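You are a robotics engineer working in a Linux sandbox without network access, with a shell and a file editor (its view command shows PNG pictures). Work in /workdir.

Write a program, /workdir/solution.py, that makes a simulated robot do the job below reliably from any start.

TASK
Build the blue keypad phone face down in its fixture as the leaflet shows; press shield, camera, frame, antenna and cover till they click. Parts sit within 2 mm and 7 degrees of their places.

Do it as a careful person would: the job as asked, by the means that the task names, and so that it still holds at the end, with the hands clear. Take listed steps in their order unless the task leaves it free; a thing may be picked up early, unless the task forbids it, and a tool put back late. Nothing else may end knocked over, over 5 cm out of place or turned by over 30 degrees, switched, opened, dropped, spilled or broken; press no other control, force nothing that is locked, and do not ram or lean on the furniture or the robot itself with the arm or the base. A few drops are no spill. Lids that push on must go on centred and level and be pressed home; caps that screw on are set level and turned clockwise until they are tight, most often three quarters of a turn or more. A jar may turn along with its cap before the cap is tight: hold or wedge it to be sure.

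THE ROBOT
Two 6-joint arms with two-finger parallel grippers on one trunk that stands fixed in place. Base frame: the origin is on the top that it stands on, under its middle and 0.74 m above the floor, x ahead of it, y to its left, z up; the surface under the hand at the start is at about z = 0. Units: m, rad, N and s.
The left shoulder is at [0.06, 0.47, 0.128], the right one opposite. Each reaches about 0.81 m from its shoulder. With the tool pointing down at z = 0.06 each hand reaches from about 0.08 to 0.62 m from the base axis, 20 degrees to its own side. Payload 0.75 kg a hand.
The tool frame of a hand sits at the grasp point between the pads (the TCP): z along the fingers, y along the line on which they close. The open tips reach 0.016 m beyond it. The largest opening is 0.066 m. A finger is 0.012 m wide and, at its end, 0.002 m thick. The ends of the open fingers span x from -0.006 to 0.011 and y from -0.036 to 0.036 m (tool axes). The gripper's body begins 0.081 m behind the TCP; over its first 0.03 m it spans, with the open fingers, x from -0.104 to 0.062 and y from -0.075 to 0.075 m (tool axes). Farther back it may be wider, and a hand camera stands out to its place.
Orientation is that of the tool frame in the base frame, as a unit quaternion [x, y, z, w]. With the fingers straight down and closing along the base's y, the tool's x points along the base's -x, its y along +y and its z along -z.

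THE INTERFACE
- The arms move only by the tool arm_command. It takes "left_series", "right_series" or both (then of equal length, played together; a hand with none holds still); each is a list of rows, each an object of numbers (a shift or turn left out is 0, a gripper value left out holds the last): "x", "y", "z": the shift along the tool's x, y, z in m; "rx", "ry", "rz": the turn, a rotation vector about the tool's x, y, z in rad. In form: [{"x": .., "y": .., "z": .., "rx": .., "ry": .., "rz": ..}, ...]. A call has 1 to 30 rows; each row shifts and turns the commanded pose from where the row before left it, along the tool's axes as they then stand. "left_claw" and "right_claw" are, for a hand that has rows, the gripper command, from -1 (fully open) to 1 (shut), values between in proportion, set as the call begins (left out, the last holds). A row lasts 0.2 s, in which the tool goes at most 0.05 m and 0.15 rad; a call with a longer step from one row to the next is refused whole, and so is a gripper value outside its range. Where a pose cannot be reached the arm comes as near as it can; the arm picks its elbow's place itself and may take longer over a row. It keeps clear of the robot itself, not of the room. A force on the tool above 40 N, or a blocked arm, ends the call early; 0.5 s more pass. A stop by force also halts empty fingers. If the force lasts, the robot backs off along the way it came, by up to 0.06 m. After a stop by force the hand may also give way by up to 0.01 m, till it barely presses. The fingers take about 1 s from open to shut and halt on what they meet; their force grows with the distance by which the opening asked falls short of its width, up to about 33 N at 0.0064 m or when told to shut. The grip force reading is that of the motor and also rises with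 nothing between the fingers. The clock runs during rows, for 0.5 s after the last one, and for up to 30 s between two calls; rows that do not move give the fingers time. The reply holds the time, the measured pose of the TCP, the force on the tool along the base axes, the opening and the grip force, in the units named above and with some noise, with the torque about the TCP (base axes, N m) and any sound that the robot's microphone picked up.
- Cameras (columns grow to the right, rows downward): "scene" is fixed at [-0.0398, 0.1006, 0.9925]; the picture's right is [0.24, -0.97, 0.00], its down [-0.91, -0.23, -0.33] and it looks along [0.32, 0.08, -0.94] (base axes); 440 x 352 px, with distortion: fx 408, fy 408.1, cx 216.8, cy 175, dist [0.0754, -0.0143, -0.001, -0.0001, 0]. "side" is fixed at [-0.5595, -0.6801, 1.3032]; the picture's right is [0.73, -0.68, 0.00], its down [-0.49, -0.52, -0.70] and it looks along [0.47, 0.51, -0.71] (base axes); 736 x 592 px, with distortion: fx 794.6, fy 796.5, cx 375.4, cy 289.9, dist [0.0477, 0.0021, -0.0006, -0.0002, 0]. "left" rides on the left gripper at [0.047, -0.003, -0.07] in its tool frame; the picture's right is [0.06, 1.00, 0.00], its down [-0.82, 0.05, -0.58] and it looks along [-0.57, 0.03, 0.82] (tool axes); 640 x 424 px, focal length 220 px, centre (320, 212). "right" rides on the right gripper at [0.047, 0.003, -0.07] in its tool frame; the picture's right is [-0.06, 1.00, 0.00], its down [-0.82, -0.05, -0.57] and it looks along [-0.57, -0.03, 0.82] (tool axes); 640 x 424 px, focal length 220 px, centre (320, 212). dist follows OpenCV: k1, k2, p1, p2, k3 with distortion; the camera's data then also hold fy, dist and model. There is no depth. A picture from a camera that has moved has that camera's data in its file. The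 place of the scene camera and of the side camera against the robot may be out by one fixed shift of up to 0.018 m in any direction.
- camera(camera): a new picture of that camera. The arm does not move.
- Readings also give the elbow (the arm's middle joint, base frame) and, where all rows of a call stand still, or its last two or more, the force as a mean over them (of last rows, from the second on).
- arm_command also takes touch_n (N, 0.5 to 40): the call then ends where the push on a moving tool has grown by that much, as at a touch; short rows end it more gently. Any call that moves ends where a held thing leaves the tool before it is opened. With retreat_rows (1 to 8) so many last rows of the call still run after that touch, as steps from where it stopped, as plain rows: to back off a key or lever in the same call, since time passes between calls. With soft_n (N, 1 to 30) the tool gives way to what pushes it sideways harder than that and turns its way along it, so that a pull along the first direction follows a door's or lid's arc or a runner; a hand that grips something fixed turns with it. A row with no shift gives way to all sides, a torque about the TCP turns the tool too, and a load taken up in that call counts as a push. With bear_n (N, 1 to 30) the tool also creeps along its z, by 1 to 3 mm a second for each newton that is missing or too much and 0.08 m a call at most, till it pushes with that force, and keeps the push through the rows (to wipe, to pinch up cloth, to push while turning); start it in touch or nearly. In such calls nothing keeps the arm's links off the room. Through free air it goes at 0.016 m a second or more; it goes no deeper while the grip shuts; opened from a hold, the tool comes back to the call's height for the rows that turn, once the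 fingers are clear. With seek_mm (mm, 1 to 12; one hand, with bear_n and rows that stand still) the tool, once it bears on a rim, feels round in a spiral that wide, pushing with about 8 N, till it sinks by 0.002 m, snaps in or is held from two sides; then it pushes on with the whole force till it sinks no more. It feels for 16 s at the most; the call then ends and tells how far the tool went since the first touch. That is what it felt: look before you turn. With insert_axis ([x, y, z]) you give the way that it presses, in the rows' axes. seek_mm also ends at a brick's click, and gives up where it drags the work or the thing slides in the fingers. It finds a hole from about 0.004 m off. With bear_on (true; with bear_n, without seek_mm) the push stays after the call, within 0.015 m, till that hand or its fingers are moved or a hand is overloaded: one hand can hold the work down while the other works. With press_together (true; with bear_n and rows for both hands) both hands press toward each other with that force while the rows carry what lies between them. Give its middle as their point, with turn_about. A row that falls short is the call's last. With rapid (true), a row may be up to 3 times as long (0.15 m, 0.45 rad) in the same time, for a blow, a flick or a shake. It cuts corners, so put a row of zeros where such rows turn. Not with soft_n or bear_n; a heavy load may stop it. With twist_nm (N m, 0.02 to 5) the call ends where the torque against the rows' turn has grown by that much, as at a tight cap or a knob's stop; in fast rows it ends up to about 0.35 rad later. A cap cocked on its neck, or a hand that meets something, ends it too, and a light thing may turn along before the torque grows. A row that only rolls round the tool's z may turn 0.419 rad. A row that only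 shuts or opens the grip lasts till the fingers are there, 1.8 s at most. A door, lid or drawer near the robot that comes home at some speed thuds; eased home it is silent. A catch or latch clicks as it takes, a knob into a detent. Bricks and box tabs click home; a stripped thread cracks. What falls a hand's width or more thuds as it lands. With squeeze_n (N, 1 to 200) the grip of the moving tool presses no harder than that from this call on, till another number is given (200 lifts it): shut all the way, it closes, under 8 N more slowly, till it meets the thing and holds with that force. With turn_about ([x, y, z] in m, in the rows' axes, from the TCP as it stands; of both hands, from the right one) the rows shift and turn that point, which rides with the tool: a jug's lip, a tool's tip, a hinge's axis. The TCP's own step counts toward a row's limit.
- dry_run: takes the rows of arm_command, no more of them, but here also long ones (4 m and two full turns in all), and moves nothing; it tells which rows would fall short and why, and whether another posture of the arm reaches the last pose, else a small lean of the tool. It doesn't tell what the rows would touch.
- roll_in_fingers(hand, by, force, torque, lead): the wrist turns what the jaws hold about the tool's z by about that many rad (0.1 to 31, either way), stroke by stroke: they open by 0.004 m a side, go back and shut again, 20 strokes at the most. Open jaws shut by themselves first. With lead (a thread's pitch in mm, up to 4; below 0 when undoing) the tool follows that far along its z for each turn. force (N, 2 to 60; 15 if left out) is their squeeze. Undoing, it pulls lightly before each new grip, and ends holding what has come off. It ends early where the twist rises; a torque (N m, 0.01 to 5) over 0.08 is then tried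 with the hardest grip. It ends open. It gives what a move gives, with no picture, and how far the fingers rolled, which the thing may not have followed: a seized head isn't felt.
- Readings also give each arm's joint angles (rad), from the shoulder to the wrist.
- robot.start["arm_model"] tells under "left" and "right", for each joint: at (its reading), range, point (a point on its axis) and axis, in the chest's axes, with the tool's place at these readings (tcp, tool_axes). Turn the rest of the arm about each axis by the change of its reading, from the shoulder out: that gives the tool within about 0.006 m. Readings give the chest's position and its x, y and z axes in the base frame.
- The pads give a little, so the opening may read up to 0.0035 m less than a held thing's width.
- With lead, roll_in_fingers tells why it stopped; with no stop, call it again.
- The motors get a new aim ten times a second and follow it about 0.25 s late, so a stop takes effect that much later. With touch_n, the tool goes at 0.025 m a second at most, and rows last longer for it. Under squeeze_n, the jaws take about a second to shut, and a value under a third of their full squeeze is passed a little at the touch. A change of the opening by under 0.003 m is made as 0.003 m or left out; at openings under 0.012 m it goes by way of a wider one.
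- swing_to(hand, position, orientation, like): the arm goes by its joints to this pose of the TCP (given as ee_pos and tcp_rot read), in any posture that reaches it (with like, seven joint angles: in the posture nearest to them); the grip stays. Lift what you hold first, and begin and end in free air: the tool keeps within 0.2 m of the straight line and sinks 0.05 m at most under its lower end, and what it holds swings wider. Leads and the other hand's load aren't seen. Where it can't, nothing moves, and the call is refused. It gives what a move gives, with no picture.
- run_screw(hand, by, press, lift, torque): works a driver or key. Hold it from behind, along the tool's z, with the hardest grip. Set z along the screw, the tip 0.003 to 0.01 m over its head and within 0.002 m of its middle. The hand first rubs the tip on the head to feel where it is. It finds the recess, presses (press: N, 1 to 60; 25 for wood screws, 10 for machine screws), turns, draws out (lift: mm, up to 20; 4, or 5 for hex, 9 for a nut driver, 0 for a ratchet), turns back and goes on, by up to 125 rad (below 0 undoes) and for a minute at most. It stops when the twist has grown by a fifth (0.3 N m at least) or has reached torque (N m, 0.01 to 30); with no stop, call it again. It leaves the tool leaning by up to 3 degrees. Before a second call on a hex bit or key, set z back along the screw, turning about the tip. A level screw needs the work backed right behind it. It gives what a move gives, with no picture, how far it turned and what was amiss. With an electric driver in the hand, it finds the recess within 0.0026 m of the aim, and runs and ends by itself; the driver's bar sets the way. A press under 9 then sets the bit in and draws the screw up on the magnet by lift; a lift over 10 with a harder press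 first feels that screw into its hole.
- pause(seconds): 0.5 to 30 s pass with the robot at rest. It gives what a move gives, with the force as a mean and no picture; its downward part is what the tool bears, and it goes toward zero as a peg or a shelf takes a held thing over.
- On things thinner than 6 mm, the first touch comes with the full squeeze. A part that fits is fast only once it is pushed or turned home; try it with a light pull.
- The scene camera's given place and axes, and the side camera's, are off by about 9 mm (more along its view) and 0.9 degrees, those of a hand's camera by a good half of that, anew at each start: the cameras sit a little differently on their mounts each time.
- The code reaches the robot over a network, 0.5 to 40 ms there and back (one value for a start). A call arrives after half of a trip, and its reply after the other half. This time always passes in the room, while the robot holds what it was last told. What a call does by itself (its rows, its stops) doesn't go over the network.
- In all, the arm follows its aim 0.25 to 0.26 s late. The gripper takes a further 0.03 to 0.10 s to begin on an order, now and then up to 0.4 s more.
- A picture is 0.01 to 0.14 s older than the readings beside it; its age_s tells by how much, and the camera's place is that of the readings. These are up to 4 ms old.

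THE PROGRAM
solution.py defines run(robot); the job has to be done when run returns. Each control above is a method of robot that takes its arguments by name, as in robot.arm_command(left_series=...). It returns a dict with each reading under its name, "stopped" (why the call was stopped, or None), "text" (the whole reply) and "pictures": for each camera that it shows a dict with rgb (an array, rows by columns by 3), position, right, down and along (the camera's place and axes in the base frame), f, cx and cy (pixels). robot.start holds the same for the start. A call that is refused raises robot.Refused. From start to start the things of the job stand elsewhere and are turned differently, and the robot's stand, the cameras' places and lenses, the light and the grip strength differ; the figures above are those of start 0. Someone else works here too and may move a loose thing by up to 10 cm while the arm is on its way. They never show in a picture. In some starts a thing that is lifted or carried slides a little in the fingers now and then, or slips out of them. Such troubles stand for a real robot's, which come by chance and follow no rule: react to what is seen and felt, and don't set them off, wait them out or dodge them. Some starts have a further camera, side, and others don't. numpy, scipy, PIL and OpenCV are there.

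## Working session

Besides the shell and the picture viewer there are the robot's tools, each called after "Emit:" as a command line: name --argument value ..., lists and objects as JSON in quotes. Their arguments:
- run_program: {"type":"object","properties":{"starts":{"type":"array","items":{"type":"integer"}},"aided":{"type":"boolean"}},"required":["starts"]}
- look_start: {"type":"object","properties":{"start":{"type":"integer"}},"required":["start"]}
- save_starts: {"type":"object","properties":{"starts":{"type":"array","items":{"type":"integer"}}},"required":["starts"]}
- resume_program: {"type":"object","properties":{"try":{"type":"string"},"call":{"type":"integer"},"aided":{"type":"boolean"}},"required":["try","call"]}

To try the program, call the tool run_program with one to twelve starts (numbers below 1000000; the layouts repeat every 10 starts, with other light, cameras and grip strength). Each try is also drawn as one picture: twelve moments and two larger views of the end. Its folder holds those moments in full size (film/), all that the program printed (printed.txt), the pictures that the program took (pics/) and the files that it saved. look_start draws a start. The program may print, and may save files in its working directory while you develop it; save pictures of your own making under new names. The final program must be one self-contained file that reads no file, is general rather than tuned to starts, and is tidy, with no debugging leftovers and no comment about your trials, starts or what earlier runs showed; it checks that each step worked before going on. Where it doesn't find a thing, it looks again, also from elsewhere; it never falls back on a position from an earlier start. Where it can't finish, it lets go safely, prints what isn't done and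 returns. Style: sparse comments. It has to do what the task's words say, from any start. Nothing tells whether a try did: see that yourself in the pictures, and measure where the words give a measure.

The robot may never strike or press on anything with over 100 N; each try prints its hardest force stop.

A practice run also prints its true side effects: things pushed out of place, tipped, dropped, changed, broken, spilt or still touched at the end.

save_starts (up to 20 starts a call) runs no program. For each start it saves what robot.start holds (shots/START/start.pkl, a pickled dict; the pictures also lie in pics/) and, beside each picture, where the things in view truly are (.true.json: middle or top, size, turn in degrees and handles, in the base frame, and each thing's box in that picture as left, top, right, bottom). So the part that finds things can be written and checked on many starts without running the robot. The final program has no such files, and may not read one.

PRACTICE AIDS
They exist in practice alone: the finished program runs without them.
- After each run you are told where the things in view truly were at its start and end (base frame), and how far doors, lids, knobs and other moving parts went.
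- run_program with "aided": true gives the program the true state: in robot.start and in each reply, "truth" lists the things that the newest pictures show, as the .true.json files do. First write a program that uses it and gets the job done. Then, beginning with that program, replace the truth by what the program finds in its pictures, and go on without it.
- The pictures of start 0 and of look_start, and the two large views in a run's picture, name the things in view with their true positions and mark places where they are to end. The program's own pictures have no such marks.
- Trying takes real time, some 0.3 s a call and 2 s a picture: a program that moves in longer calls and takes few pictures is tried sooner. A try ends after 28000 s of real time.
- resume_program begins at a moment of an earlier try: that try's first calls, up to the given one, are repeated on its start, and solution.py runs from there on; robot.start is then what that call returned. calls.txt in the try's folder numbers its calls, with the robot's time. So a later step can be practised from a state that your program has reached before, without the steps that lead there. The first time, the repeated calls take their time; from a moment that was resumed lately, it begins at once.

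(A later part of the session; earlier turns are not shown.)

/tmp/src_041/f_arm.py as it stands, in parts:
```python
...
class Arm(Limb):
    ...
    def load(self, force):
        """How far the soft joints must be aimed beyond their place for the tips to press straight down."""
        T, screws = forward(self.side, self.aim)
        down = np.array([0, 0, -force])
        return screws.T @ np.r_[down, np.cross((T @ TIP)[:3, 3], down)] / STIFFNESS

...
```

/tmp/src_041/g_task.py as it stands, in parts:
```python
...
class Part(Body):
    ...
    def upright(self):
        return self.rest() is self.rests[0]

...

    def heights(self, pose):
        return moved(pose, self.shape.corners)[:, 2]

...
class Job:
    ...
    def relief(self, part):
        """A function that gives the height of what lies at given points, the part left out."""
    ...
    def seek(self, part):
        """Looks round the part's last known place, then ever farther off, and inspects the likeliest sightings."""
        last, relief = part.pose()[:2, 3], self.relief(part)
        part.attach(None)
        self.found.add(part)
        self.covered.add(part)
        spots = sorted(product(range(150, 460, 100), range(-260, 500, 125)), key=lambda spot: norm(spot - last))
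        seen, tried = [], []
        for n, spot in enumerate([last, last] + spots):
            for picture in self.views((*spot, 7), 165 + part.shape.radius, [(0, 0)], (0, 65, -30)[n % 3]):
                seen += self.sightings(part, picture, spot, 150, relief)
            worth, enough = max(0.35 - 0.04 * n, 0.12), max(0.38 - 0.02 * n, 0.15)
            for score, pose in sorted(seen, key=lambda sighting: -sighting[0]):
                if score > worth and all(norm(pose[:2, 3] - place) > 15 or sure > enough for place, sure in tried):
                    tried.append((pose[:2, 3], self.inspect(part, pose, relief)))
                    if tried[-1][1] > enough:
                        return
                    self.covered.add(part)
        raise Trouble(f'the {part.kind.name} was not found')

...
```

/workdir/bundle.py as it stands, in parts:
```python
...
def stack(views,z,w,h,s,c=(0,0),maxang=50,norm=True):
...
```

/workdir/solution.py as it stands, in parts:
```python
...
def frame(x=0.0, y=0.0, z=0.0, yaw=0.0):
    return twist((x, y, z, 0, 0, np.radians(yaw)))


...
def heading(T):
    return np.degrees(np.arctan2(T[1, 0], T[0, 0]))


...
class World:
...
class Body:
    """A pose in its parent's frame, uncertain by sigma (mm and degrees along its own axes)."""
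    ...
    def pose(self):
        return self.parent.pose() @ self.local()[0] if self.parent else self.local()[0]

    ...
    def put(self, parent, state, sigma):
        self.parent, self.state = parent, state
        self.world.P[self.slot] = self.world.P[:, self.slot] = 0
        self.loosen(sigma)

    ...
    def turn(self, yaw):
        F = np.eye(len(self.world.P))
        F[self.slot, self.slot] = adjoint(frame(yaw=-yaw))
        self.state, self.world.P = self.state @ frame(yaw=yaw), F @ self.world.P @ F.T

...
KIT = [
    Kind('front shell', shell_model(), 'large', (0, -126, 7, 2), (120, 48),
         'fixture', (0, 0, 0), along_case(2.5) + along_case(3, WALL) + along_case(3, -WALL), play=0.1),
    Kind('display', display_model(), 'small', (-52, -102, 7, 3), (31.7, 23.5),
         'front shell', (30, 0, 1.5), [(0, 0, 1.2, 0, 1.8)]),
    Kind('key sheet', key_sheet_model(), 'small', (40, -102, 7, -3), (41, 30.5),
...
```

View /tmp/hidden.png

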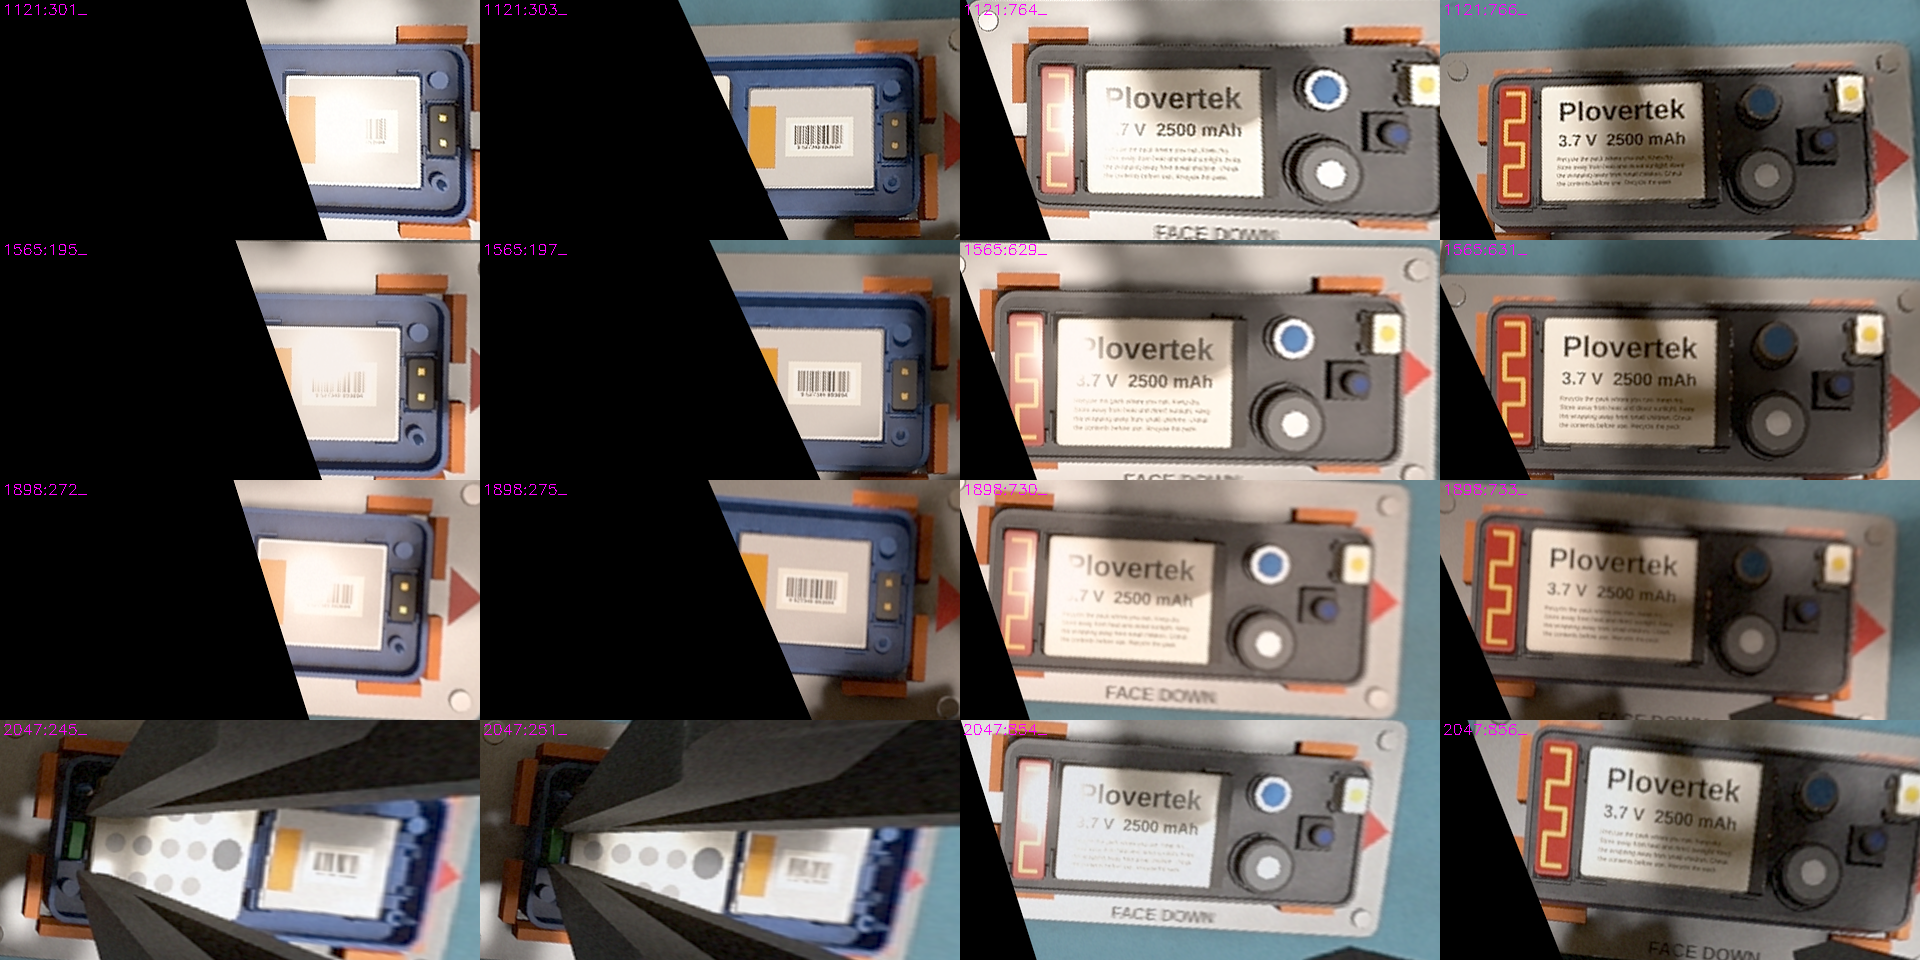

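```bash
cd /workdir && python - <<'E'
import glob,json,cv2,numpy as np
rows=[]
for run,upto in (('041_start1898',272),('041_start2047',414)):
    fs=sorted(glob.glob(f'runs/{run}/pics/*_left.json'),key=lambda f:int(f.split('/')[-1].split('_')[0]))
    fs=[f for f in fs if int(f.split('/')[-1].split('_')[0])<upto][-4:];tiles=[]
    for p in fs:
        j=json.load(open(p));im=cv2.imread(p[:-4]+'png')
        y,x=np.meshgrid(np.linspace(.255,.085,480),np.linspace(.352,.268,240))
        d=np.stack([x,y,np.full_like(x,.012)],-1)-j['position'];w=d@np.array(j['along'])
        t=cv2.remap(im,np.float32(d@np.array(j['right'])/w*j['f']+j['cx']),np.float32(d@np.array(j['down'])/w*j['f']+j['cy']),cv2.INTER_CUBIC)
        t=np.uint8(255*(t/255)**.7);cv2.putText(t,run[9:]+':'+p.split('/')[-1][:3],(2,14),0,.5,(255,0,255),1);tiles.append(t)
    rows.append(np.hstack(tiles))
cv2.imwrite('/tmp/hidden2.png',np.vstack(rows))
E
```

```text
(no output)
```

View /tmp/hidden2.png

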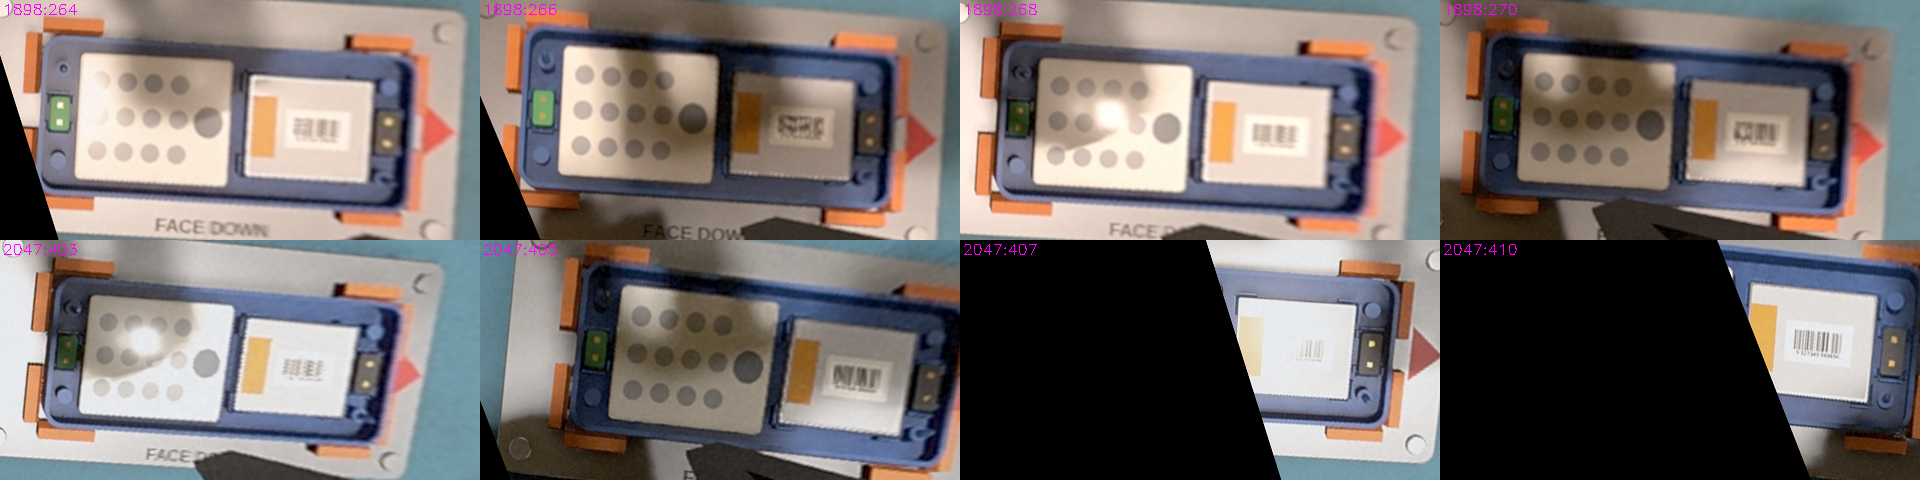

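```bash
cd /workdir && python - <<'E'
p='src/g_task.py';s=open(p).read()
for old,new in [
 ("    def heights(self, pose):\n",
  '    def align(self, pose):\n        """Of the turns in which the part looks the same, takes the one nearest to the pose."""\n'
  "        turns = np.linspace(0, 360, max(self.kind.turns, 1), endpoint=False)\n"
  "        self.turn(max(turns, key=lambda yaw: np.trace(inv(pose) @ self.pose() @ frame(yaw=yaw))))\n\n"
  "    def heights(self, pose):\n"),
 ("        last, relief = part.pose()[:2, 3], self.relief(part)\n",
  "        known, last, relief = part.pose(), part.pose()[:2, 3], self.relief(part)\n"),
 ("                    if tried[-1][1] > enough:\n                        return\n",
  "                    if tried[-1][1] > enough:\n                        return part.align(known)\n")]:
    assert s.count(old)==1,old
    s=s.replace(old,new)
open(p,'w').write(s)
E
./mk.sh && awk 'length>120' solution.py | wc -l && python - <<'E'
from solution import *
w=World();b=Body(w,None,np.eye(4),[1]*6)
for k in KIT:
    if k.name in('shield','microphone','camera','motor','battery'):
        p=Part(w,k,b);out=[]
        for yaw in(85,-80,10,-170):
            p.put(None,frame(300,50,6,yaw),(1,2,.1,.1,.1,3));p.align(frame(310,170,40,-90))
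            assert np.allclose(p.pose()[:3,3],(300,50,6)) and np.linalg.eigvalsh(w.P).min()>-1e-9
            out.append(round(heading(p.pose())))
        p.put(None,frame(300,50,6,90)@p.rests[3],np.zeros(6));c=(p.pose()@p.middle)[:3,3];p.align(frame(yaw=-90))
        print(k.name,out,'on its side: middle kept',np.allclose(c,(p.pose()@p.middle)[:3,3]),'upright',p.upright())
E
cp solution.py /tmp/final_042.py; md5sum solution.py
```

```text
1544 solution.py
0
microphone [-95, -80, -170, -170] on its side: middle kept True upright False
shield [-95, -80, -170, -170] on its side: middle kept True upright False
camera [-95, -80, -80, -80] on its side: middle kept True upright False
motor [85, -80, 10, -170] on its side: middle kept True upright False
battery [85, -80, 10, -170] on its side: middle kept True upright False
052ed5e370e5df19ae799946db9ea97e  solution.py
```

Emit:
run_program --starts '[1565,2047,3010,3121,3232,3343,3454,3565,3676,3787,3898,3909]'

```text
start 1565: the program ran to its end; ended at 839 s after 608 calls; force stops 0; side effects: none; picture: runs/042_start1565/film.png
truly, at the start (base frame, m): front shell middle [0.222, 0.368, 0.018], turned -97.0 degrees; green main board middle [0.305, 0.355, 0.015], turned -101.0 degrees; display module middle [0.246, 0.024, 0.015], turned -90.0 degrees; key sheet middle [0.24, -0.068, 0.016], turned -96.0 degrees; earpiece middle [0.314, 0.034, 0.015], turned -93.0 degrees; microphone middle [0.312, -0.01, 0.015], turned -93.0 degrees; ringer speaker middle [0.374, 0.026, 0.016], turned -93.0 degrees; vibration motor middle [0.371, -0.03, 0.016], turned -93.0 degrees; torch lamp middle [0.368, -0.08, 0.016], turned -93.0 degrees; white battery middle [0.439, -0.066, 0.016], turned -90.0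 degrees; shield can middle [0.309, -0.06, 0.015], turned -89.0 degrees; camera module middle [0.306, -0.108, 0.018], turned -93.0 degrees; inner frame middle [0.388, 0.342, 0.011], turned -98.0 degrees; antenna block middle [0.444, 0.022, 0.016], turned -96.0 degrees; back cover middle [0.471, 0.329, 0.011], turned -100.0 degrees; parts board middle [0.345, -0.034, 0.007], turned -93.0 degrees
truly, at the end (base frame, m): front shell middle [0.31, 0.17, 0.013], turned -90.0 degrees; green main board middle [0.31, 0.17, 0.016], turned -90.0 degrees; display module middle [0.31, 0.14, 0.012], turned -90.0 degrees; key sheet middle [0.31, 0.196, 0.011], turned -90.0 degrees; earpiece middle [0.31, 0.111, 0.012], turned -89.0 degrees; microphone middle [0.31, 0.23, 0.012], turned -90.0 degrees; ringer speaker middle [0.297, 0.141, 0.023], turned -89.0 degrees; vibration motor middle [0.324, 0.141, 0.023], turned -89.0 degrees; torch lamp middle [0.326, 0.112, 0.023], turned -90.0 degrees; shield can middle [0.31, 0.154, 0.017], turned -89.0 degrees; camera module middle [0.31, 0.121, 0.021], turned -90.0 degrees; inner frame middle [0.31, 0.17, 0.018], turned -90.0 degrees; antenna block middle [0.31, 0.227, 0.023], turned -90.0 degrees; back cover middle [0.31, 0.17, 0.025], turned -90.0 degrees; brown mailer left front ear middle [0.222, -0.43, 0.002], turned to -0.0 degrees (shut 90.0, open 0.0); brown mailer left wall top middle [0.308, -0.387, 0.002], turned to 0.0 degrees (shut 90.0, open 0.0)
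truly, parts that move: brown mailer left wall top turns from 90 (shut) to 0 (open) degrees: 0 at the start, 0 to 0 on the way, 0 at the end; brown mailer left inner wall turns from 90 (shut) to 0 (open) degrees: 0 at the start, 0 to 0 on the way, 0 at the end; brown mailer left front ear turns from 90 (shut) to 0 (open) degrees: -0 at the start, -0 to -0 on the way, -0 at the end; brown mailer left outer wall turns from 90 (shut) to 0 (open) degrees: -0 at the start, -0 to -0 on the way, -0 at the end
The phone is built.

start 2047: the program ran to its end; ended at 989 s after 752 calls; force stops 0; side effects: none; picture: runs/042_start2047/film.png
truly, at the start (base frame, m): front shell middle [0.22, 0.421, 0.018], turned -89.0 degrees; green main board middle [0.304, 0.42, 0.015], turned -93.0 degrees; display module middle [0.179, -0.046, 0.015], turned -90.0 degrees; key sheet middle [0.174, -0.138, 0.016], turned -96.0 degrees; microphone middle [0.245, -0.08, 0.015], turned -93.0 degrees; ringer speaker middle [0.307, -0.043, 0.016], turned -93.0 degrees; vibration motor middle [0.304, -0.099, 0.016], turned -93.0 degrees; torch lamp middle [0.302, -0.149, 0.016], turned -93.0 degrees; white battery middle [0.373, -0.135, 0.016], turned -90.0 degrees; shield can middle [0.243, -0.13, 0.015], turned -89.0 degrees; camera module middle [0.24, -0.178, 0.018], turned -93.0 degrees; inner frame middle [0.388, 0.419, 0.011], turned -90.0 degrees; antenna block middle [0.377, -0.047, 0.016], turned -96.0 degrees; back cover middle [0.472, 0.418, 0.011], turned -92.0 degrees; parts board middle [0.278, -0.104, 0.007], turned -93.0 degrees; parts board middle [0.346, 0.42, 0.007], turned -91.0 degrees
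truly, at the end (base frame, m): front shell middle [0.31, 0.17, 0.013], turned -90.0 degrees; green main board middle [0.309, 0.17, 0.016], turned -90.0 degrees; display module middle [0.309, 0.14, 0.012], turned -90.0 degrees; key sheet middle [0.31, 0.197, 0.011], turned -90.0 degrees; microphone middle [0.31, 0.231, 0.012], turned -92.0 degrees; ringer speaker middle [0.297, 0.141, 0.023], turned -90.0 degrees; vibration motor middle [0.323, 0.141, 0.023], turned -92.0 degrees; torch lamp middle [0.325, 0.112, 0.023], turned -90.0 degrees; white battery middle [0.309, 0.187, 0.023], turned -90.0 degrees; shield can middle [0.309, 0.154, 0.017], turned -89.0 degrees; camera module middle [0.309, 0.121, 0.021], turned -90.0 degrees; inner frame middle [0.31, 0.17, 0.018], turned -90.0 degrees; antenna block middle [0.31, 0.227, 0.023], turned -90.0 degrees; back cover middle [0.31, 0.17, 0.025], turned -90.0 degrees; brown mailer left wall top middle [0.308, -0.387, 0.002], turned to 0.0 degrees (shut 90.0, open 0.0); brown mailer left inner wall middle [0.308, -0.354, 0.002], turned to 0.0 degrees (shut 90.0, open 0.0)
truly, parts that move: brown mailer left wall top turns from 90 (shut) to 0 (open) degrees: 0 at the start, 0 to 0 on the way, 0 at the end; brown mailer left front ear turns from 90 (shut) to 0 (open) degrees: -0 at the start, -0 to -0 on the way, -0 at the end; brown mailer left inner wall turns from 90 (shut) to 0 (open) degrees: 0 at the start, 0 to 0 on the way, 0 at the end
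the inner frame is not where it was: looking for it
The phone is built.

start 3010: the program ran to its end; ended at 1172 s after 789 calls; force stops 0; side effects: none; picture: runs/042_start3010/film.png
truly, at the start (base frame, m): front shell middle [0.216, 0.339, 0.018], turned -75.0 degrees; green main board middle [0.298, 0.358, 0.015], turned -79.0 degrees; display module middle [0.109, 0.008, 0.015], turned -88.0 degrees; key sheet middle [0.108, -0.084, 0.016], turned -94.0 degrees; earpiece middle [0.178, 0.021, 0.015], turned -91.0 degrees; microphone middle [0.177, -0.023, 0.015], turned -91.0 degrees; ringer speaker middle [0.238, 0.016, 0.016], turned -91.0 degrees; vibration motor middle [0.237, -0.04, 0.016], turned -91.0 degrees; torch lamp middle [0.236, -0.09, 0.016], turned -91.0 degrees; white battery middle [0.306, -0.073, 0.016], turned -88.0 degrees; shield can middle [0.176, -0.073, 0.015], turned -87.0 degrees; camera module middle [0.175, -0.121, 0.018], turned -91.0 degrees; inner frame middle [0.38, 0.377, 0.011], turned -76.0 degrees; antenna block middle [0.308, 0.015, 0.016], turned -94.0 degrees; back cover middle [0.462, 0.396, 0.011], turned -78.0 degrees; brown mailer left back ear middle [0.394, -0.43, 0.002], turned to 0.0 degrees (shut 90.0, open 0.0)
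truly, at the end (base frame, m): front shell middle [0.31, 0.17, 0.013], turned -90.0 degrees; green main board middle [0.31, 0.17, 0.016], turned -90.0 degrees; display module middle [0.309, 0.141, 0.012], turned -90.0 degrees; key sheet middle [0.31, 0.196, 0.011], turned -89.0 degrees; earpiece middle [0.31, 0.112, 0.012], turned -90.0 degrees; microphone middle [0.31, 0.23, 0.012], turned -92.0 degrees; ringer speaker middle [0.297, 0.141, 0.023], turned -88.0 degrees; vibration motor middle [0.324, 0.141, 0.022], turned -98.0 degrees; torch lamp middle [0.325, 0.113, 0.023], turned -90.0 degrees; white battery middle [0.31, 0.187, 0.023], turned -90.0 degrees; shield can middle [0.31, 0.154, 0.017], turned -90.0 degrees; camera module middle [0.31, 0.121, 0.021], turned -89.0 degrees; inner frame middle [0.31, 0.17, 0.018], turned -90.0 degrees; antenna block middle [0.31, 0.227, 0.023], turned -90.0 degrees; back cover middle [0.31, 0.17, 0.025], turned -90.0 degrees; parts board middle [0.339, 0.368, 0.007], turned -77.0 degrees
truly, parts that move: brown mailer left back ear turns from 90 (shut) to 0 (open) degrees: 0 at the start, 0 to 0 on the way, 0 at the end; brown mailer left wall top turns from 90 (shut) to 0 (open) degrees: 0 at the start, 0 to 0 on the way, 0 at the end
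the key sheet slipped out of the fingers: looking for it
the earpiece is not where it was: looking for it
The phone is built.

start 3121: the program ran to its end; ended at 887 s after 652 calls; force stops 0; side effects: none; picture: runs/042_start3121/film.png
truly, at the start (base frame, m): front shell middle [0.211, 0.334, 0.018], turned -67.0 degrees; green main board middle [0.289, 0.365, 0.015], turned -71.0 degrees; display module middle [0.226, -0.075, 0.015], turned -57.0 degrees; key sheet middle [0.272, -0.154, 0.016], turned -63.0 degrees; earpiece middle [0.278, -0.029, 0.015], turned -60.0 degrees; microphone middle [0.3, -0.067, 0.015], turned -60.0 degrees; ringer speaker middle [0.332, -0.002, 0.016], turned -60.0 degrees; vibration motor middle [0.36, -0.051, 0.016], turned -60.0 degrees; torch lamp middle [0.385, -0.094, 0.016], turned -60.0 degrees; white battery middle [0.437, -0.043, 0.016], turned -57.0 degrees; shield can middle [0.325, -0.11, 0.015], turned -56.0 degrees; camera module middle [0.349, -0.152, 0.018], turned -60.0 degrees; inner frame middle [0.367, 0.395, 0.011], turned -68.0 degrees; antenna block middle [0.393, 0.033, 0.016], turned -63.0 degrees; back cover middle [0.446, 0.425, 0.011], turned -70.0 degrees; parts board middle [0.34, -0.069, 0.007], turned -60.0 degrees
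truly, at the end (base frame, m): front shell middle [0.31, 0.17, 0.013], turned -90.0 degrees; green main board middle [0.31, 0.171, 0.016], turned -90.0 degrees; display module middle [0.31, 0.14, 0.012], turned -91.0 degrees; key sheet middle [0.309, 0.196, 0.011], turned -90.0 degrees; earpiece middle [0.309, 0.111, 0.012], turned -90.0 degrees; microphone middle [0.31, 0.23, 0.012], turned -90.0 degrees; ringer speaker middle [0.297, 0.141, 0.023], turned -91.0 degrees; white battery middle [0.31, 0.187, 0.023], turned -90.0 degrees; shield can middle [0.31, 0.155, 0.017], turned -90.0 degrees; inner frame middle [0.31, 0.17, 0.018], turned -90.0 degrees; antenna block middle [0.31, 0.227, 0.023], turned -90.0 degrees; back cover middle [0.31, 0.17, 0.025], turned -90.0 degrees; brown mailer left front ear middle [0.222, -0.43, 0.002], turned to -0.0 degrees (shut 90.0, open 0.0); brown mailer left wall top middle [0.308, -0.387, 0.002], turned to 0.0 degrees (shut 90.0, open 0.0); brown mailer left outer wall middle [0.308, -0.421, 0.002], turned to -0.0 degrees (shut 90.0, open 0.0); brown mailer left inner wall middle [0.308, -0.354, 0.002], turned to 0.0 degrees (shut 90.0, open 0.0)
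truly, parts that move: brown mailer left wall top turns from 90 (shut) to 0 (open) degrees: 0 at the start, 0 to 0 on the way, 0 at the end; brown mailer left front ear turns from 90 (shut) to 0 (open) degrees: -0 at the start, -0 to -0 on the way, -0 at the end; brown mailer left outer wall turns from 90 (shut) to 0 (open) degrees: -0 at the start, -0 to -0 on the way, -0 at the end; brown mailer left inner wall turns from 90 (shut) to 0 (open) degrees: 0 at the start, 0 to 0 on the way, 0 at the end
The phone is built.

start 3232: the program ran to its end; ended at 935 s after 734 calls; force stops 0; side effects: none; picture: runs/042_start3232/film.png
truly, at the start (base frame, m): front shell middle [0.231, 0.444, 0.018], turned -89.0 degrees; green main board middle [0.315, 0.442, 0.015], turned -93.0 degrees; display module middle [0.159, -0.067, 0.015], turned -74.0 degrees; key sheet middle [0.18, -0.156, 0.016], turned -80.0 degrees; earpiece middle [0.222, -0.038, 0.015], turned -77.0 degrees; microphone middle [0.232, -0.081, 0.015], turned -77.0 degrees; ringer speaker middle [0.281, -0.028, 0.016], turned -77.0 degrees; vibration motor middle [0.294, -0.083, 0.016], turned -77.0 degrees; torch lamp middle [0.305, -0.131, 0.016], turned -77.0 degrees; white battery middle [0.369, -0.098, 0.016], turned -74.0 degrees; shield can middle [0.243, -0.129, 0.015], turned -73.0 degrees; camera module middle [0.254, -0.176, 0.018], turned -77.0 degrees; inner frame middle [0.399, 0.441, 0.011], turned -90.0 degrees; antenna block middle [0.349, -0.012, 0.016], turned -80.0 degrees; back cover middle [0.483, 0.439, 0.011], turned -92.0 degrees; parts board middle [0.27, -0.094, 0.007], turned -77.0 degrees
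truly, at the end (base frame, m): front shell middle [0.31, 0.17, 0.013], turned -90.0 degrees; green main board middle [0.31, 0.171, 0.016], turned -90.0 degrees; display module middle [0.31, 0.14, 0.012], turned -90.0 degrees; key sheet middle [0.31, 0.196, 0.011], turned -90.0 degrees; earpiece middle [0.31, 0.112, 0.012], turned -90.0 degrees; microphone middle [0.31, 0.23, 0.012], turned -90.0 degrees; ringer speaker middle [0.297, 0.141, 0.023], turned -90.0 degrees; vibration motor middle [0.324, 0.141, 0.023], turned -85.0 degrees; torch lamp middle [0.326, 0.113, 0.023], turned -90.0 degrees; white battery middle [0.31, 0.187, 0.023], turned -90.0 degrees; shield can middle [0.31, 0.155, 0.017], turned -90.0 degrees; camera module middle [0.31, 0.122, 0.021], turned -90.0 degrees; inner frame middle [0.31, 0.17, 0.018], turned -90.0 degrees; antenna block middle [0.31, 0.227, 0.023], turned -90.0 degrees; back cover middle [0.31, 0.17, 0.025], turned -90.0 degrees; brown mailer left wall top middle [0.308, -0.387, 0.002], turned to 0.0 degrees (shut 90.0, open 0.0)
truly, parts that move: brown mailer left wall top turns from 90 (shut) to 0 (open) degrees: 0 at the start, 0 to 0 on the way, 0 at the end; brown mailer left front ear turns from 90 (shut) to 0 (open) degrees: -0 at the start, -0 to -0 on the way, -0 at the end
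The phone is built.

start 3343: the program ran to its end; ended at 908 s after 698 calls; force stops 0; side effects: none; picture: runs/042_start3343/film.png
truly, at the start (base frame, m): front shell middle [0.22, 0.403, 0.018], turned -103.0 degrees; green main board middle [0.301, 0.381, 0.015], turned -107.0 degrees; display module middle [0.231, 0.047, 0.015], turned -113.0 degrees; key sheet middle [0.19, -0.036, 0.016], turned -119.0 degrees; earpiece middle [0.298, 0.029, 0.015], turned -116.0 degrees; microphone middle [0.279, -0.01, 0.015], turned -116.0 degrees; ringer speaker middle [0.35, 0.0, 0.016], turned -116.0 degrees; vibration motor middle [0.326, -0.051, 0.016], turned -116.0 degrees; torch lamp middle [0.304, -0.096, 0.016], turned -116.0 degrees; white battery middle [0.375, -0.11, 0.016], turned -113.0 degrees; shield can middle [0.257, -0.055, 0.015], turned -112.0 degrees; camera module middle [0.236, -0.098, 0.018], turned -116.0 degrees; inner frame middle [0.382, 0.359, 0.011], turned -104.0 degrees; antenna block middle [0.413, -0.031, 0.016], turned -119.0 degrees; back cover middle [0.463, 0.337, 0.011], turned -106.0 degrees; parts board middle [0.3, -0.045, 0.007], turned -116.0 degrees
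truly, at the end (base frame, m): front shell middle [0.31, 0.17, 0.013], turned -90.0 degrees; green main board middle [0.31, 0.17, 0.016], turned -90.0 degrees; display module middle [0.31, 0.14, 0.012], turned -90.0 degrees; key sheet middle [0.31, 0.196, 0.011], turned -90.0 degrees; earpiece middle [0.309, 0.112, 0.012], turned -90.0 degrees; microphone middle [0.31, 0.23, 0.012], turned -90.0 degrees; ringer speaker middle [0.297, 0.142, 0.023], turned -91.0 degrees; vibration motor middle [0.324, 0.141, 0.023], turned -89.0 degrees; torch lamp middle [0.326, 0.113, 0.023], turned -90.0 degrees; white battery middle [0.31, 0.187, 0.023], turned -90.0 degrees; shield can middle [0.31, 0.154, 0.017], turned -90.0 degrees; camera module middle [0.31, 0.121, 0.021], turned -90.0 degrees; inner frame middle [0.31, 0.17, 0.018], turned -90.0 degrees; antenna block middle [0.31, 0.227, 0.023], turned -90.0 degrees; back cover middle [0.31, 0.17, 0.025], turned -90.0 degrees; brown mailer left wall top middle [0.308, -0.387, 0.002], turned to 0.0 degrees (shut 90.0, open 0.0)
truly, parts that move: brown mailer left wall top turns from 90 (shut) to 0 (open) degrees: 0 at the start, 0 to 0 on the way, 0 at the end; brown mailer left front ear turns from 90 (shut) to 0 (open) degrees: -0 at the start, -0 to -0 on the way, -0 at the end; brown mailer left inner wall turns from 90 (shut) to 0 (open) degrees: 0 at the start, 0 to 0 on the way, 0 at the end
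The phone is built.

start 3454: the program ran to its end; ended at 1143 s after 820 calls; force stops 0; side effects: none; picture: runs/042_start3454/film.png
truly, at the start (base frame, m): front shell middle [0.231, 0.371, 0.018], turned -83.0 degrees; green main board middle [0.315, 0.379, 0.015], turned -87.0 degrees; display module middle [0.227, -0.057, 0.015], turned -82.0 degrees; key sheet middle [0.235, -0.149, 0.016], turned -88.0 degrees; earpiece middle [0.293, -0.037, 0.015], turned -85.0 degrees; microphone middle [0.297, -0.081, 0.015], turned -85.0 degrees; ringer speaker middle [0.353, -0.035, 0.016], turned -85.0 degrees; vibration motor middle [0.359, -0.091, 0.016], turned -85.0 degrees; torch lamp middle [0.363, -0.141, 0.016], turned -85.0 degrees; white battery middle [0.431, -0.117, 0.016], turned -82.0 degrees; shield can middle [0.302, -0.13, 0.015], turned -81.0 degrees; camera module middle [0.306, -0.178, 0.018], turned -85.0 degrees; inner frame middle [0.398, 0.387, 0.011], turned -84.0 degrees; antenna block middle [0.423, -0.029, 0.016], turned -88.0 degrees; back cover middle [0.482, 0.395, 0.011], turned -86.0 degrees; parts board middle [0.333, -0.099, 0.007], turned -85.0 degrees
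truly, at the end (base frame, m): front shell middle [0.31, 0.17, 0.013], turned -90.0 degrees; green main board middle [0.31, 0.171, 0.016], turned -90.0 degrees; display module middle [0.31, 0.141, 0.012], turned -90.0 degrees; key sheet middle [0.31, 0.197, 0.011], turned -90.0 degrees; earpiece middle [0.31, 0.112, 0.012], turned -90.0 degrees; microphone middle [0.31, 0.231, 0.012], turned -90.0 degrees; ringer speaker middle [0.298, 0.141, 0.023], turned -92.0 degrees; vibration motor middle [0.324, 0.141, 0.023], turned -88.0 degrees; torch lamp middle [0.326, 0.113, 0.023], turned -90.0 degrees; white battery middle [0.31, 0.187, 0.023], turned -90.0 degrees; shield can middle [0.31, 0.155, 0.017], turned -90.0 degrees; camera module middle [0.31, 0.122, 0.021], turned -90.0 degrees; inner frame middle [0.31, 0.17, 0.018], turned -90.0 degrees; antenna block middle [0.31, 0.227, 0.023], turned -90.0 degrees; back cover middle [0.31, 0.17, 0.025], turned -90.0 degrees; brown mailer left wall top middle [0.308, -0.387, 0.002], turned to 0.0 degrees (shut 90.0, open 0.0)
truly, parts that move: brown mailer left wall top turns from 90 (shut) to 0 (open) degrees: 0 at the start, 0 to 0 on the way, 0 at the end; brown mailer left inner wall turns from 90 (shut) to 0 (open) degrees: 0 at the start, 0 to 0 on the way, 0 at the end; brown mailer left front ear turns from 90 (shut) to 0 (open) degrees: -0 at the start, -0 to -0 on the way, -0 at the end
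the shield slipped out of the fingers: looking for it
the battery slipped out of the fingers: looking for it
The phone is built.

start 3565: the program ran to its end; ended at 926 s after 672 calls; force stops 0; side effects: none; picture: runs/042_start3565/film.png
truly, at the start (base frame, m): front shell middle [0.222, 0.368, 0.018], turned -97.0 degrees; green main board middle [0.305, 0.355, 0.015], turned -101.0 degrees; display module middle [0.246, 0.024, 0.015], turned -90.0 degrees; key sheet middle [0.24, -0.068, 0.016], turned -96.0 degrees; earpiece middle [0.314, 0.034, 0.015], turned -93.0 degrees; microphone middle [0.312, -0.01, 0.015], turned -93.0 degrees; ringer speaker middle [0.374, 0.026, 0.016], turned -93.0 degrees; vibration motor middle [0.371, -0.03, 0.016], turned -93.0 degrees; torch lamp middle [0.368, -0.08, 0.016], turned -93.0 degrees; white battery middle [0.439, -0.066, 0.016], turned -90.0 degrees; shield can middle [0.309, -0.06, 0.015], turned -89.0 degrees; camera module middle [0.306, -0.108, 0.018], turned -93.0 degrees; inner frame middle [0.388, 0.342, 0.011], turned -98.0 degrees; antenna block middle [0.444, 0.022, 0.016], turned -96.0 degrees; back cover middle [0.471, 0.329, 0.011], turned -100.0 degrees; parts board middle [0.345, -0.034, 0.007], turned -93.0 degrees
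truly, at the end (base frame, m): front shell middle [0.31, 0.17, 0.013], turned -90.0 degrees; green main board middle [0.31, 0.171, 0.016], turned -90.0 degrees; display module middle [0.31, 0.141, 0.012], turned -90.0 degrees; key sheet middle [0.311, 0.197, 0.011], turned -90.0 degrees; earpiece middle [0.311, 0.111, 0.012], turned -90.0 degrees; microphone middle [0.31, 0.231, 0.012], turned -90.0 degrees; ringer speaker middle [0.298, 0.142, 0.023], turned -87.0 degrees; vibration motor middle [0.325, 0.142, 0.022], turned -119.0 degrees; torch lamp middle [0.327, 0.113, 0.023], turned -89.0 degrees; white battery middle [0.31, 0.187, 0.023], turned -90.0 degrees; shield can middle [0.31, 0.155, 0.017], turned -90.0 degrees; camera module middle [0.31, 0.122, 0.021], turned -90.0 degrees; inner frame middle [0.31, 0.17, 0.018], turned -90.0 degrees; antenna block middle [0.31, 0.227, 0.023], turned -89.0 degrees; back cover middle [0.31, 0.17, 0.025], turned -90.0 degrees; brown mailer left wall top middle [0.308, -0.387, 0.002], turned to 0.0 degrees (shut 90.0, open 0.0)
truly, parts that move: brown mailer left wall top turns from 90 (shut) to 0 (open) degrees: 0 at the start, 0 to 0 on the way, 0 at the end; brown mailer left front ear turns from 90 (shut) to 0 (open) degrees: -0 at the start, -0 to -0 on the way, -0 at the end; brown mailer left inner wall turns from 90 (shut) to 0 (open) degrees: 0 at the start, 0 to 0 on the way, 0 at the end
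The phone is built.

start 3676: the program ran to its end; ended at 1191 s after 819 calls; force stops 0; side effects: none; picture: runs/042_start3676/film.png
truly, at the start (base frame, m): front shell middle [0.219, 0.4, 0.018], turned -98.0 degrees; green main board middle [0.302, 0.385, 0.015], turned -102.0 degrees; display module middle [0.169, 0.027, 0.015], turned -108.0 degrees; key sheet middle [0.136, -0.058, 0.016], turned -114.0 degrees; earpiece middle [0.238, 0.016, 0.015], turned -111.0 degrees; microphone middle [0.221, -0.025, 0.015], turned -111.0 degrees; ringer speaker middle [0.292, -0.01, 0.016], turned -111.0 degrees; vibration motor middle [0.271, -0.062, 0.016], turned -111.0 degrees; torch lamp middle [0.253, -0.109, 0.016], turned -111.0 degrees; white battery middle [0.325, -0.118, 0.016], turned -108.0 degrees; shield can middle [0.203, -0.072, 0.015], turned -107.0 degrees; camera module middle [0.186, -0.117, 0.018], turned -111.0 degrees; inner frame middle [0.384, 0.37, 0.011], turned -99.0 degrees; antenna block middle [0.357, -0.036, 0.016], turned -114.0 degrees; back cover middle [0.467, 0.355, 0.011], turned -101.0 degrees; parts board middle [0.245, -0.058, 0.007], turned -111.0 degrees
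truly, at the end (base frame, m): front shell middle [0.31, 0.17, 0.013], turned -90.0 degrees; green main board middle [0.309, 0.17, 0.016], turned -90.0 degrees; display module middle [0.309, 0.14, 0.012], turned -90.0 degrees; key sheet middle [0.309, 0.196, 0.011], turned -90.0 degrees; earpiece middle [0.31, 0.111, 0.012], turned -90.0 degrees; microphone middle [0.31, 0.23, 0.012], turned -90.0 degrees; ringer speaker middle [0.297, 0.142, 0.023], turned -88.0 degrees; vibration motor middle [0.324, 0.141, 0.023], turned -90.0 degrees; torch lamp middle [0.326, 0.112, 0.023], turned -90.0 degrees; white battery middle [0.31, 0.187, 0.023], turned -90.0 degrees; shield can middle [0.309, 0.154, 0.017], turned -90.0 degrees; camera module middle [0.309, 0.121, 0.021], turned -90.0 degrees; inner frame middle [0.31, 0.17, 0.018], turned -90.0 degrees; antenna block middle [0.31, 0.227, 0.023], turned -90.0 degrees; back cover middle [0.31, 0.17, 0.025], turned -90.0 degrees; brown mailer left wall top middle [0.308, -0.387, 0.002], turned to 0.0 degrees (shut 90.0, open 0.0)
truly, parts that move: brown mailer left wall top turns from 90 (shut) to 0 (open) degrees: 0 at the start, 0 to 0 on the way, 0 at the end; brown mailer left inner wall turns from 90 (shut) to 0 (open) degrees: 0 at the start, 0 to 0 on the way, 0 at the end; brown mailer left front ear turns from 90 (shut) to 0 (open) degrees: -0 at the start, -0 to -0 on the way, -0 at the end
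the key sheet slipped out of the fingers: looking for it
the battery slipped out of the fingers: looking for it
The phone is built.

start 3787: the program ran to its end; ended at 1132 s after 834 calls; force stops 0; side effects: none; picture: runs/042_start3787/film.png
truly, at the start (base frame, m): front shell middle [0.22, 0.421, 0.018], turned -89.0 degrees; green main board middle [0.304, 0.42, 0.015], turned -93.0 degrees; display module middle [0.179, -0.046, 0.015], turned -90.0 degrees; key sheet middle [0.174, -0.138, 0.016], turned -96.0 degrees; earpiece middle [0.248, -0.036, 0.015], turned -93.0 degrees; microphone middle [0.245, -0.08, 0.015], turned -93.0 degrees; ringer speaker middle [0.307, -0.043, 0.016], turned -93.0 degrees; vibration motor middle [0.304, -0.099, 0.016], turned -93.0 degrees; torch lamp middle [0.302, -0.149, 0.016], turned -93.0 degrees; white battery middle [0.373, -0.135, 0.016], turned -90.0 degrees; shield can middle [0.243, -0.13, 0.015], turned -89.0 degrees; camera module middle [0.24, -0.178, 0.018], turned -93.0 degrees; inner frame middle [0.388, 0.419, 0.011], turned -90.0 degrees; antenna block middle [0.377, -0.047, 0.016], turned -96.0 degrees; back cover middle [0.472, 0.418, 0.011], turned -92.0 degrees; parts board middle [0.278, -0.104, 0.007], turned -93.0 degrees
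truly, at the end (base frame, m): front shell middle [0.31, 0.17, 0.013], turned -90.0 degrees; green main board middle [0.31, 0.171, 0.016], turned -90.0 degrees; display module middle [0.31, 0.14, 0.012], turned -90.0 degrees; key sheet middle [0.31, 0.196, 0.011], turned -90.0 degrees; earpiece middle [0.311, 0.112, 0.012], turned -90.0 degrees; microphone middle [0.311, 0.231, 0.012], turned -90.0 degrees; ringer speaker middle [0.298, 0.141, 0.023], turned -84.0 degrees; vibration motor middle [0.324, 0.142, 0.023], turned -79.0 degrees; torch lamp middle [0.326, 0.112, 0.023], turned -90.0 degrees; white battery middle [0.311, 0.187, 0.023], turned -90.0 degrees; shield can middle [0.31, 0.155, 0.017], turned -90.0 degrees; camera module middle [0.31, 0.122, 0.021], turned -90.0 degrees; inner frame middle [0.31, 0.17, 0.018], turned -90.0 degrees; antenna block middle [0.31, 0.227, 0.023], turned -91.0 degrees; back cover middle [0.31, 0.17, 0.025], turned -90.0 degrees; brown mailer left wall top middle [0.308, -0.387, 0.002], turned to 0.0 degrees (shut 90.0, open 0.0)
truly, parts that move: brown mailer left wall top turns from 90 (shut) to 0 (open) degrees: 0 at the start, 0 to 0 on the way, 0 at the end
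the shield is not where it was: looking for it
The phone is built.

start 3898: the program ran to its end; ended at 1031 s after 734 calls; force stops 0; side effects: none; picture: runs/042_start3898/film.png
truly, at the start (base frame, m): front shell middle [0.225, 0.344, 0.018], turned -81.0 degrees; green main board middle [0.308, 0.354, 0.015], turned -85.0 degrees; display module middle [0.207, -0.031, 0.015], turned -98.0 degrees; key sheet middle [0.189, -0.121, 0.016], turned -104.0 degrees; earpiece middle [0.277, -0.031, 0.015], turned -101.0 degrees; microphone middle [0.268, -0.074, 0.015], turned -101.0 degrees; ringer speaker middle [0.335, -0.046, 0.016], turned -101.0 degrees; vibration motor middle [0.324, -0.101, 0.016], turned -101.0 degrees; torch lamp middle [0.314, -0.15, 0.016], turned -101.0 degrees; white battery middle [0.386, -0.147, 0.016], turned -98.0 degrees; shield can middle [0.258, -0.123, 0.015], turned -97.0 degrees; camera module middle [0.249, -0.17, 0.018], turned -101.0 degrees; inner frame middle [0.391, 0.364, 0.011], turned -82.0 degrees; antenna block middle [0.404, -0.06, 0.016], turned -104.0 degrees; back cover middle [0.475, 0.375, 0.011], turned -84.0 degrees; parts board middle [0.297, -0.102, 0.007], turned -101.0 degrees
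truly, at the end (base frame, m): front shell middle [0.31, 0.17, 0.013], turned -90.0 degrees; green main board middle [0.31, 0.17, 0.016], turned -90.0 degrees; display module middle [0.31, 0.14, 0.012], turned -89.0 degrees; key sheet middle [0.311, 0.196, 0.011], turned -90.0 degrees; earpiece middle [0.31, 0.111, 0.012], turned -90.0 degrees; microphone middle [0.311, 0.23, 0.012], turned -89.0 degrees; ringer speaker middle [0.298, 0.141, 0.023], turned -87.0 degrees; vibration motor middle [0.325, 0.141, 0.023], turned -97.0 degrees; torch lamp middle [0.327, 0.112, 0.023], turned -90.0 degrees; white battery middle [0.31, 0.187, 0.023], turned -90.0 degrees; shield can middle [0.31, 0.154, 0.017], turned -90.0 degrees; camera module middle [0.31, 0.121, 0.021], turned -90.0 degrees; inner frame middle [0.31, 0.17, 0.018], turned -90.0 degrees; antenna block middle [0.31, 0.227, 0.023], turned -89.0 degrees; back cover middle [0.31, 0.17, 0.025], turned -90.0 degrees; brown mailer left wall top middle [0.308, -0.387, 0.002], turned to 0.0 degrees (shut 90.0, open 0.0)
truly, parts that move: brown mailer left wall top turns from 90 (shut) to 0 (open) degrees: 0 at the start, 0 to 0 on the way, 0 at the end
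the display slipped out of the fingers: looking for it
the key sheet slipped out of the fingers: looking for it
the inner frame is not where it was: looking for it
The phone is built.

start 3909: the program ran to its end; ended at 862 s after 675 calls; force stops 0; side effects: none; picture: runs/042_start3909/film.png
truly, at the start (base frame, m): front shell middle [0.229, 0.43, 0.018], turned -96.0 degrees; green main board middle [0.312, 0.418, 0.015], turned -100.0 degrees; display module middle [0.224, -0.045, 0.015], turned -69.0 degrees; key sheet middle [0.253, -0.132, 0.016], turned -75.0 degrees; earpiece middle [0.284, -0.01, 0.015], turned -72.0 degrees; microphone middle [0.298, -0.052, 0.015], turned -72.0 degrees; ringer speaker middle [0.343, 0.005, 0.016], turned -72.0 degrees; vibration motor middle [0.36, -0.049, 0.016], turned -72.0 degrees; torch lamp middle [0.376, -0.096, 0.016], turned -72.0 degrees; white battery middle [0.437, -0.057, 0.016], turned -69.0 degrees; shield can middle [0.314, -0.1, 0.015], turned -68.0 degrees; camera module middle [0.329, -0.145, 0.018], turned -72.0 degrees; inner frame middle [0.395, 0.405, 0.011], turned -97.0 degrees; antenna block middle [0.409, 0.026, 0.016], turned -75.0 degrees; back cover middle [0.479, 0.393, 0.011], turned -99.0 degrees; brown mailer left back ear middle [0.394, -0.43, 0.002], turned to 0.0 degrees (shut 90.0, open 0.0)
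truly, at the end (base frame, m): front shell middle [0.31, 0.17, 0.013], turned -90.0 degrees; green main board middle [0.309, 0.17, 0.016], turned -90.0 degrees; display module middle [0.31, 0.14, 0.012], turned -90.0 degrees; key sheet middle [0.309, 0.197, 0.011], turned -90.0 degrees; earpiece middle [0.309, 0.111, 0.012], turned -90.0 degrees; microphone middle [0.309, 0.231, 0.012], turned -91.0 degrees; ringer speaker middle [0.297, 0.141, 0.023], turned -86.0 degrees; vibration motor middle [0.323, 0.141, 0.023], turned -99.0 degrees; torch lamp middle [0.325, 0.113, 0.023], turned -90.0 degrees; white battery middle [0.31, 0.187, 0.023], turned -90.0 degrees; shield can middle [0.309, 0.154, 0.017], turned -90.0 degrees; camera module middle [0.309, 0.121, 0.021], turned -89.0 degrees; inner frame middle [0.31, 0.17, 0.018], turned -90.0 degrees; antenna block middle [0.31, 0.227, 0.023], turned -90.0 degrees; back cover middle [0.31, 0.17, 0.025], turned -90.0 degrees; brown mailer left wall top middle [0.308, -0.387, 0.002], turned to 0.0 degrees (shut 90.0, open 0.0)
truly, parts that move: brown mailer left back ear turns from 90 (shut) to 0 (open) degrees: 0 at the start, 0 to 0 on the way, 0 at the end; brown mailer left wall top turns from 90 (shut) to 0 (open) degrees: 0 at the start, 0 to 0 on the way, 0 at the end
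The phone is built.
```

```bash
cd /workdir && md5sum solution.py /tmp/final_042.py runs/042_start3909/solution.py && python lastviews.py /tmp/hidden3.png 042_start1565 042_start2047 042_start3121 && grep -H . runs/042_start*/printed.txt | grep -v "is built" | cut -d/ -f2- ; grep -l "The phone is built" runs/042_start*/printed.txt | wc -l; grep -nE "open\(|pickle|truth|import os|imwrite|np\.load" solution.py | wc -l
```

```text
052ed5e370e5df19ae799946db9ea97e  solution.py
052ed5e370e5df19ae799946db9ea97e  /tmp/final_042.py
052ed5e370e5df19ae799946db9ea97e  runs/042_start3909/solution.py
042_start1565 ['046_', '204_', '360_', '626_']
042_start2047 ['081_', '295_', '471_', '487_', '762_']
042_start3121 ['050_', '253_', '403_', '669_']
042_start2047/printed.txt:the inner frame is not where it was: looking for it
042_start3010/printed.txt:the key sheet slipped out of the fingers: looking for it
042_start3010/printed.txt:the earpiece is not where it was: looking for it
042_start3454/printed.txt:the shield slipped out of the fingers: looking for it
042_start3454/printed.txt:the battery slipped out of the fingers: looking for it
042_start3676/printed.txt:the key sheet slipped out of the fingers: looking for it
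042_start3676/printed.txt:the battery slipped out of the fingers: looking for it
042_start3787/printed.txt:the shield is not where it was: looking for it
042_start3898/printed.txt:the display slipped out of the fingers: looking for it
042_start3898/printed.txt:the key sheet slipped out of the fingers: looking for it
042_start3898/printed.txt:the inner frame is not where it was: looking for it
12
0
```

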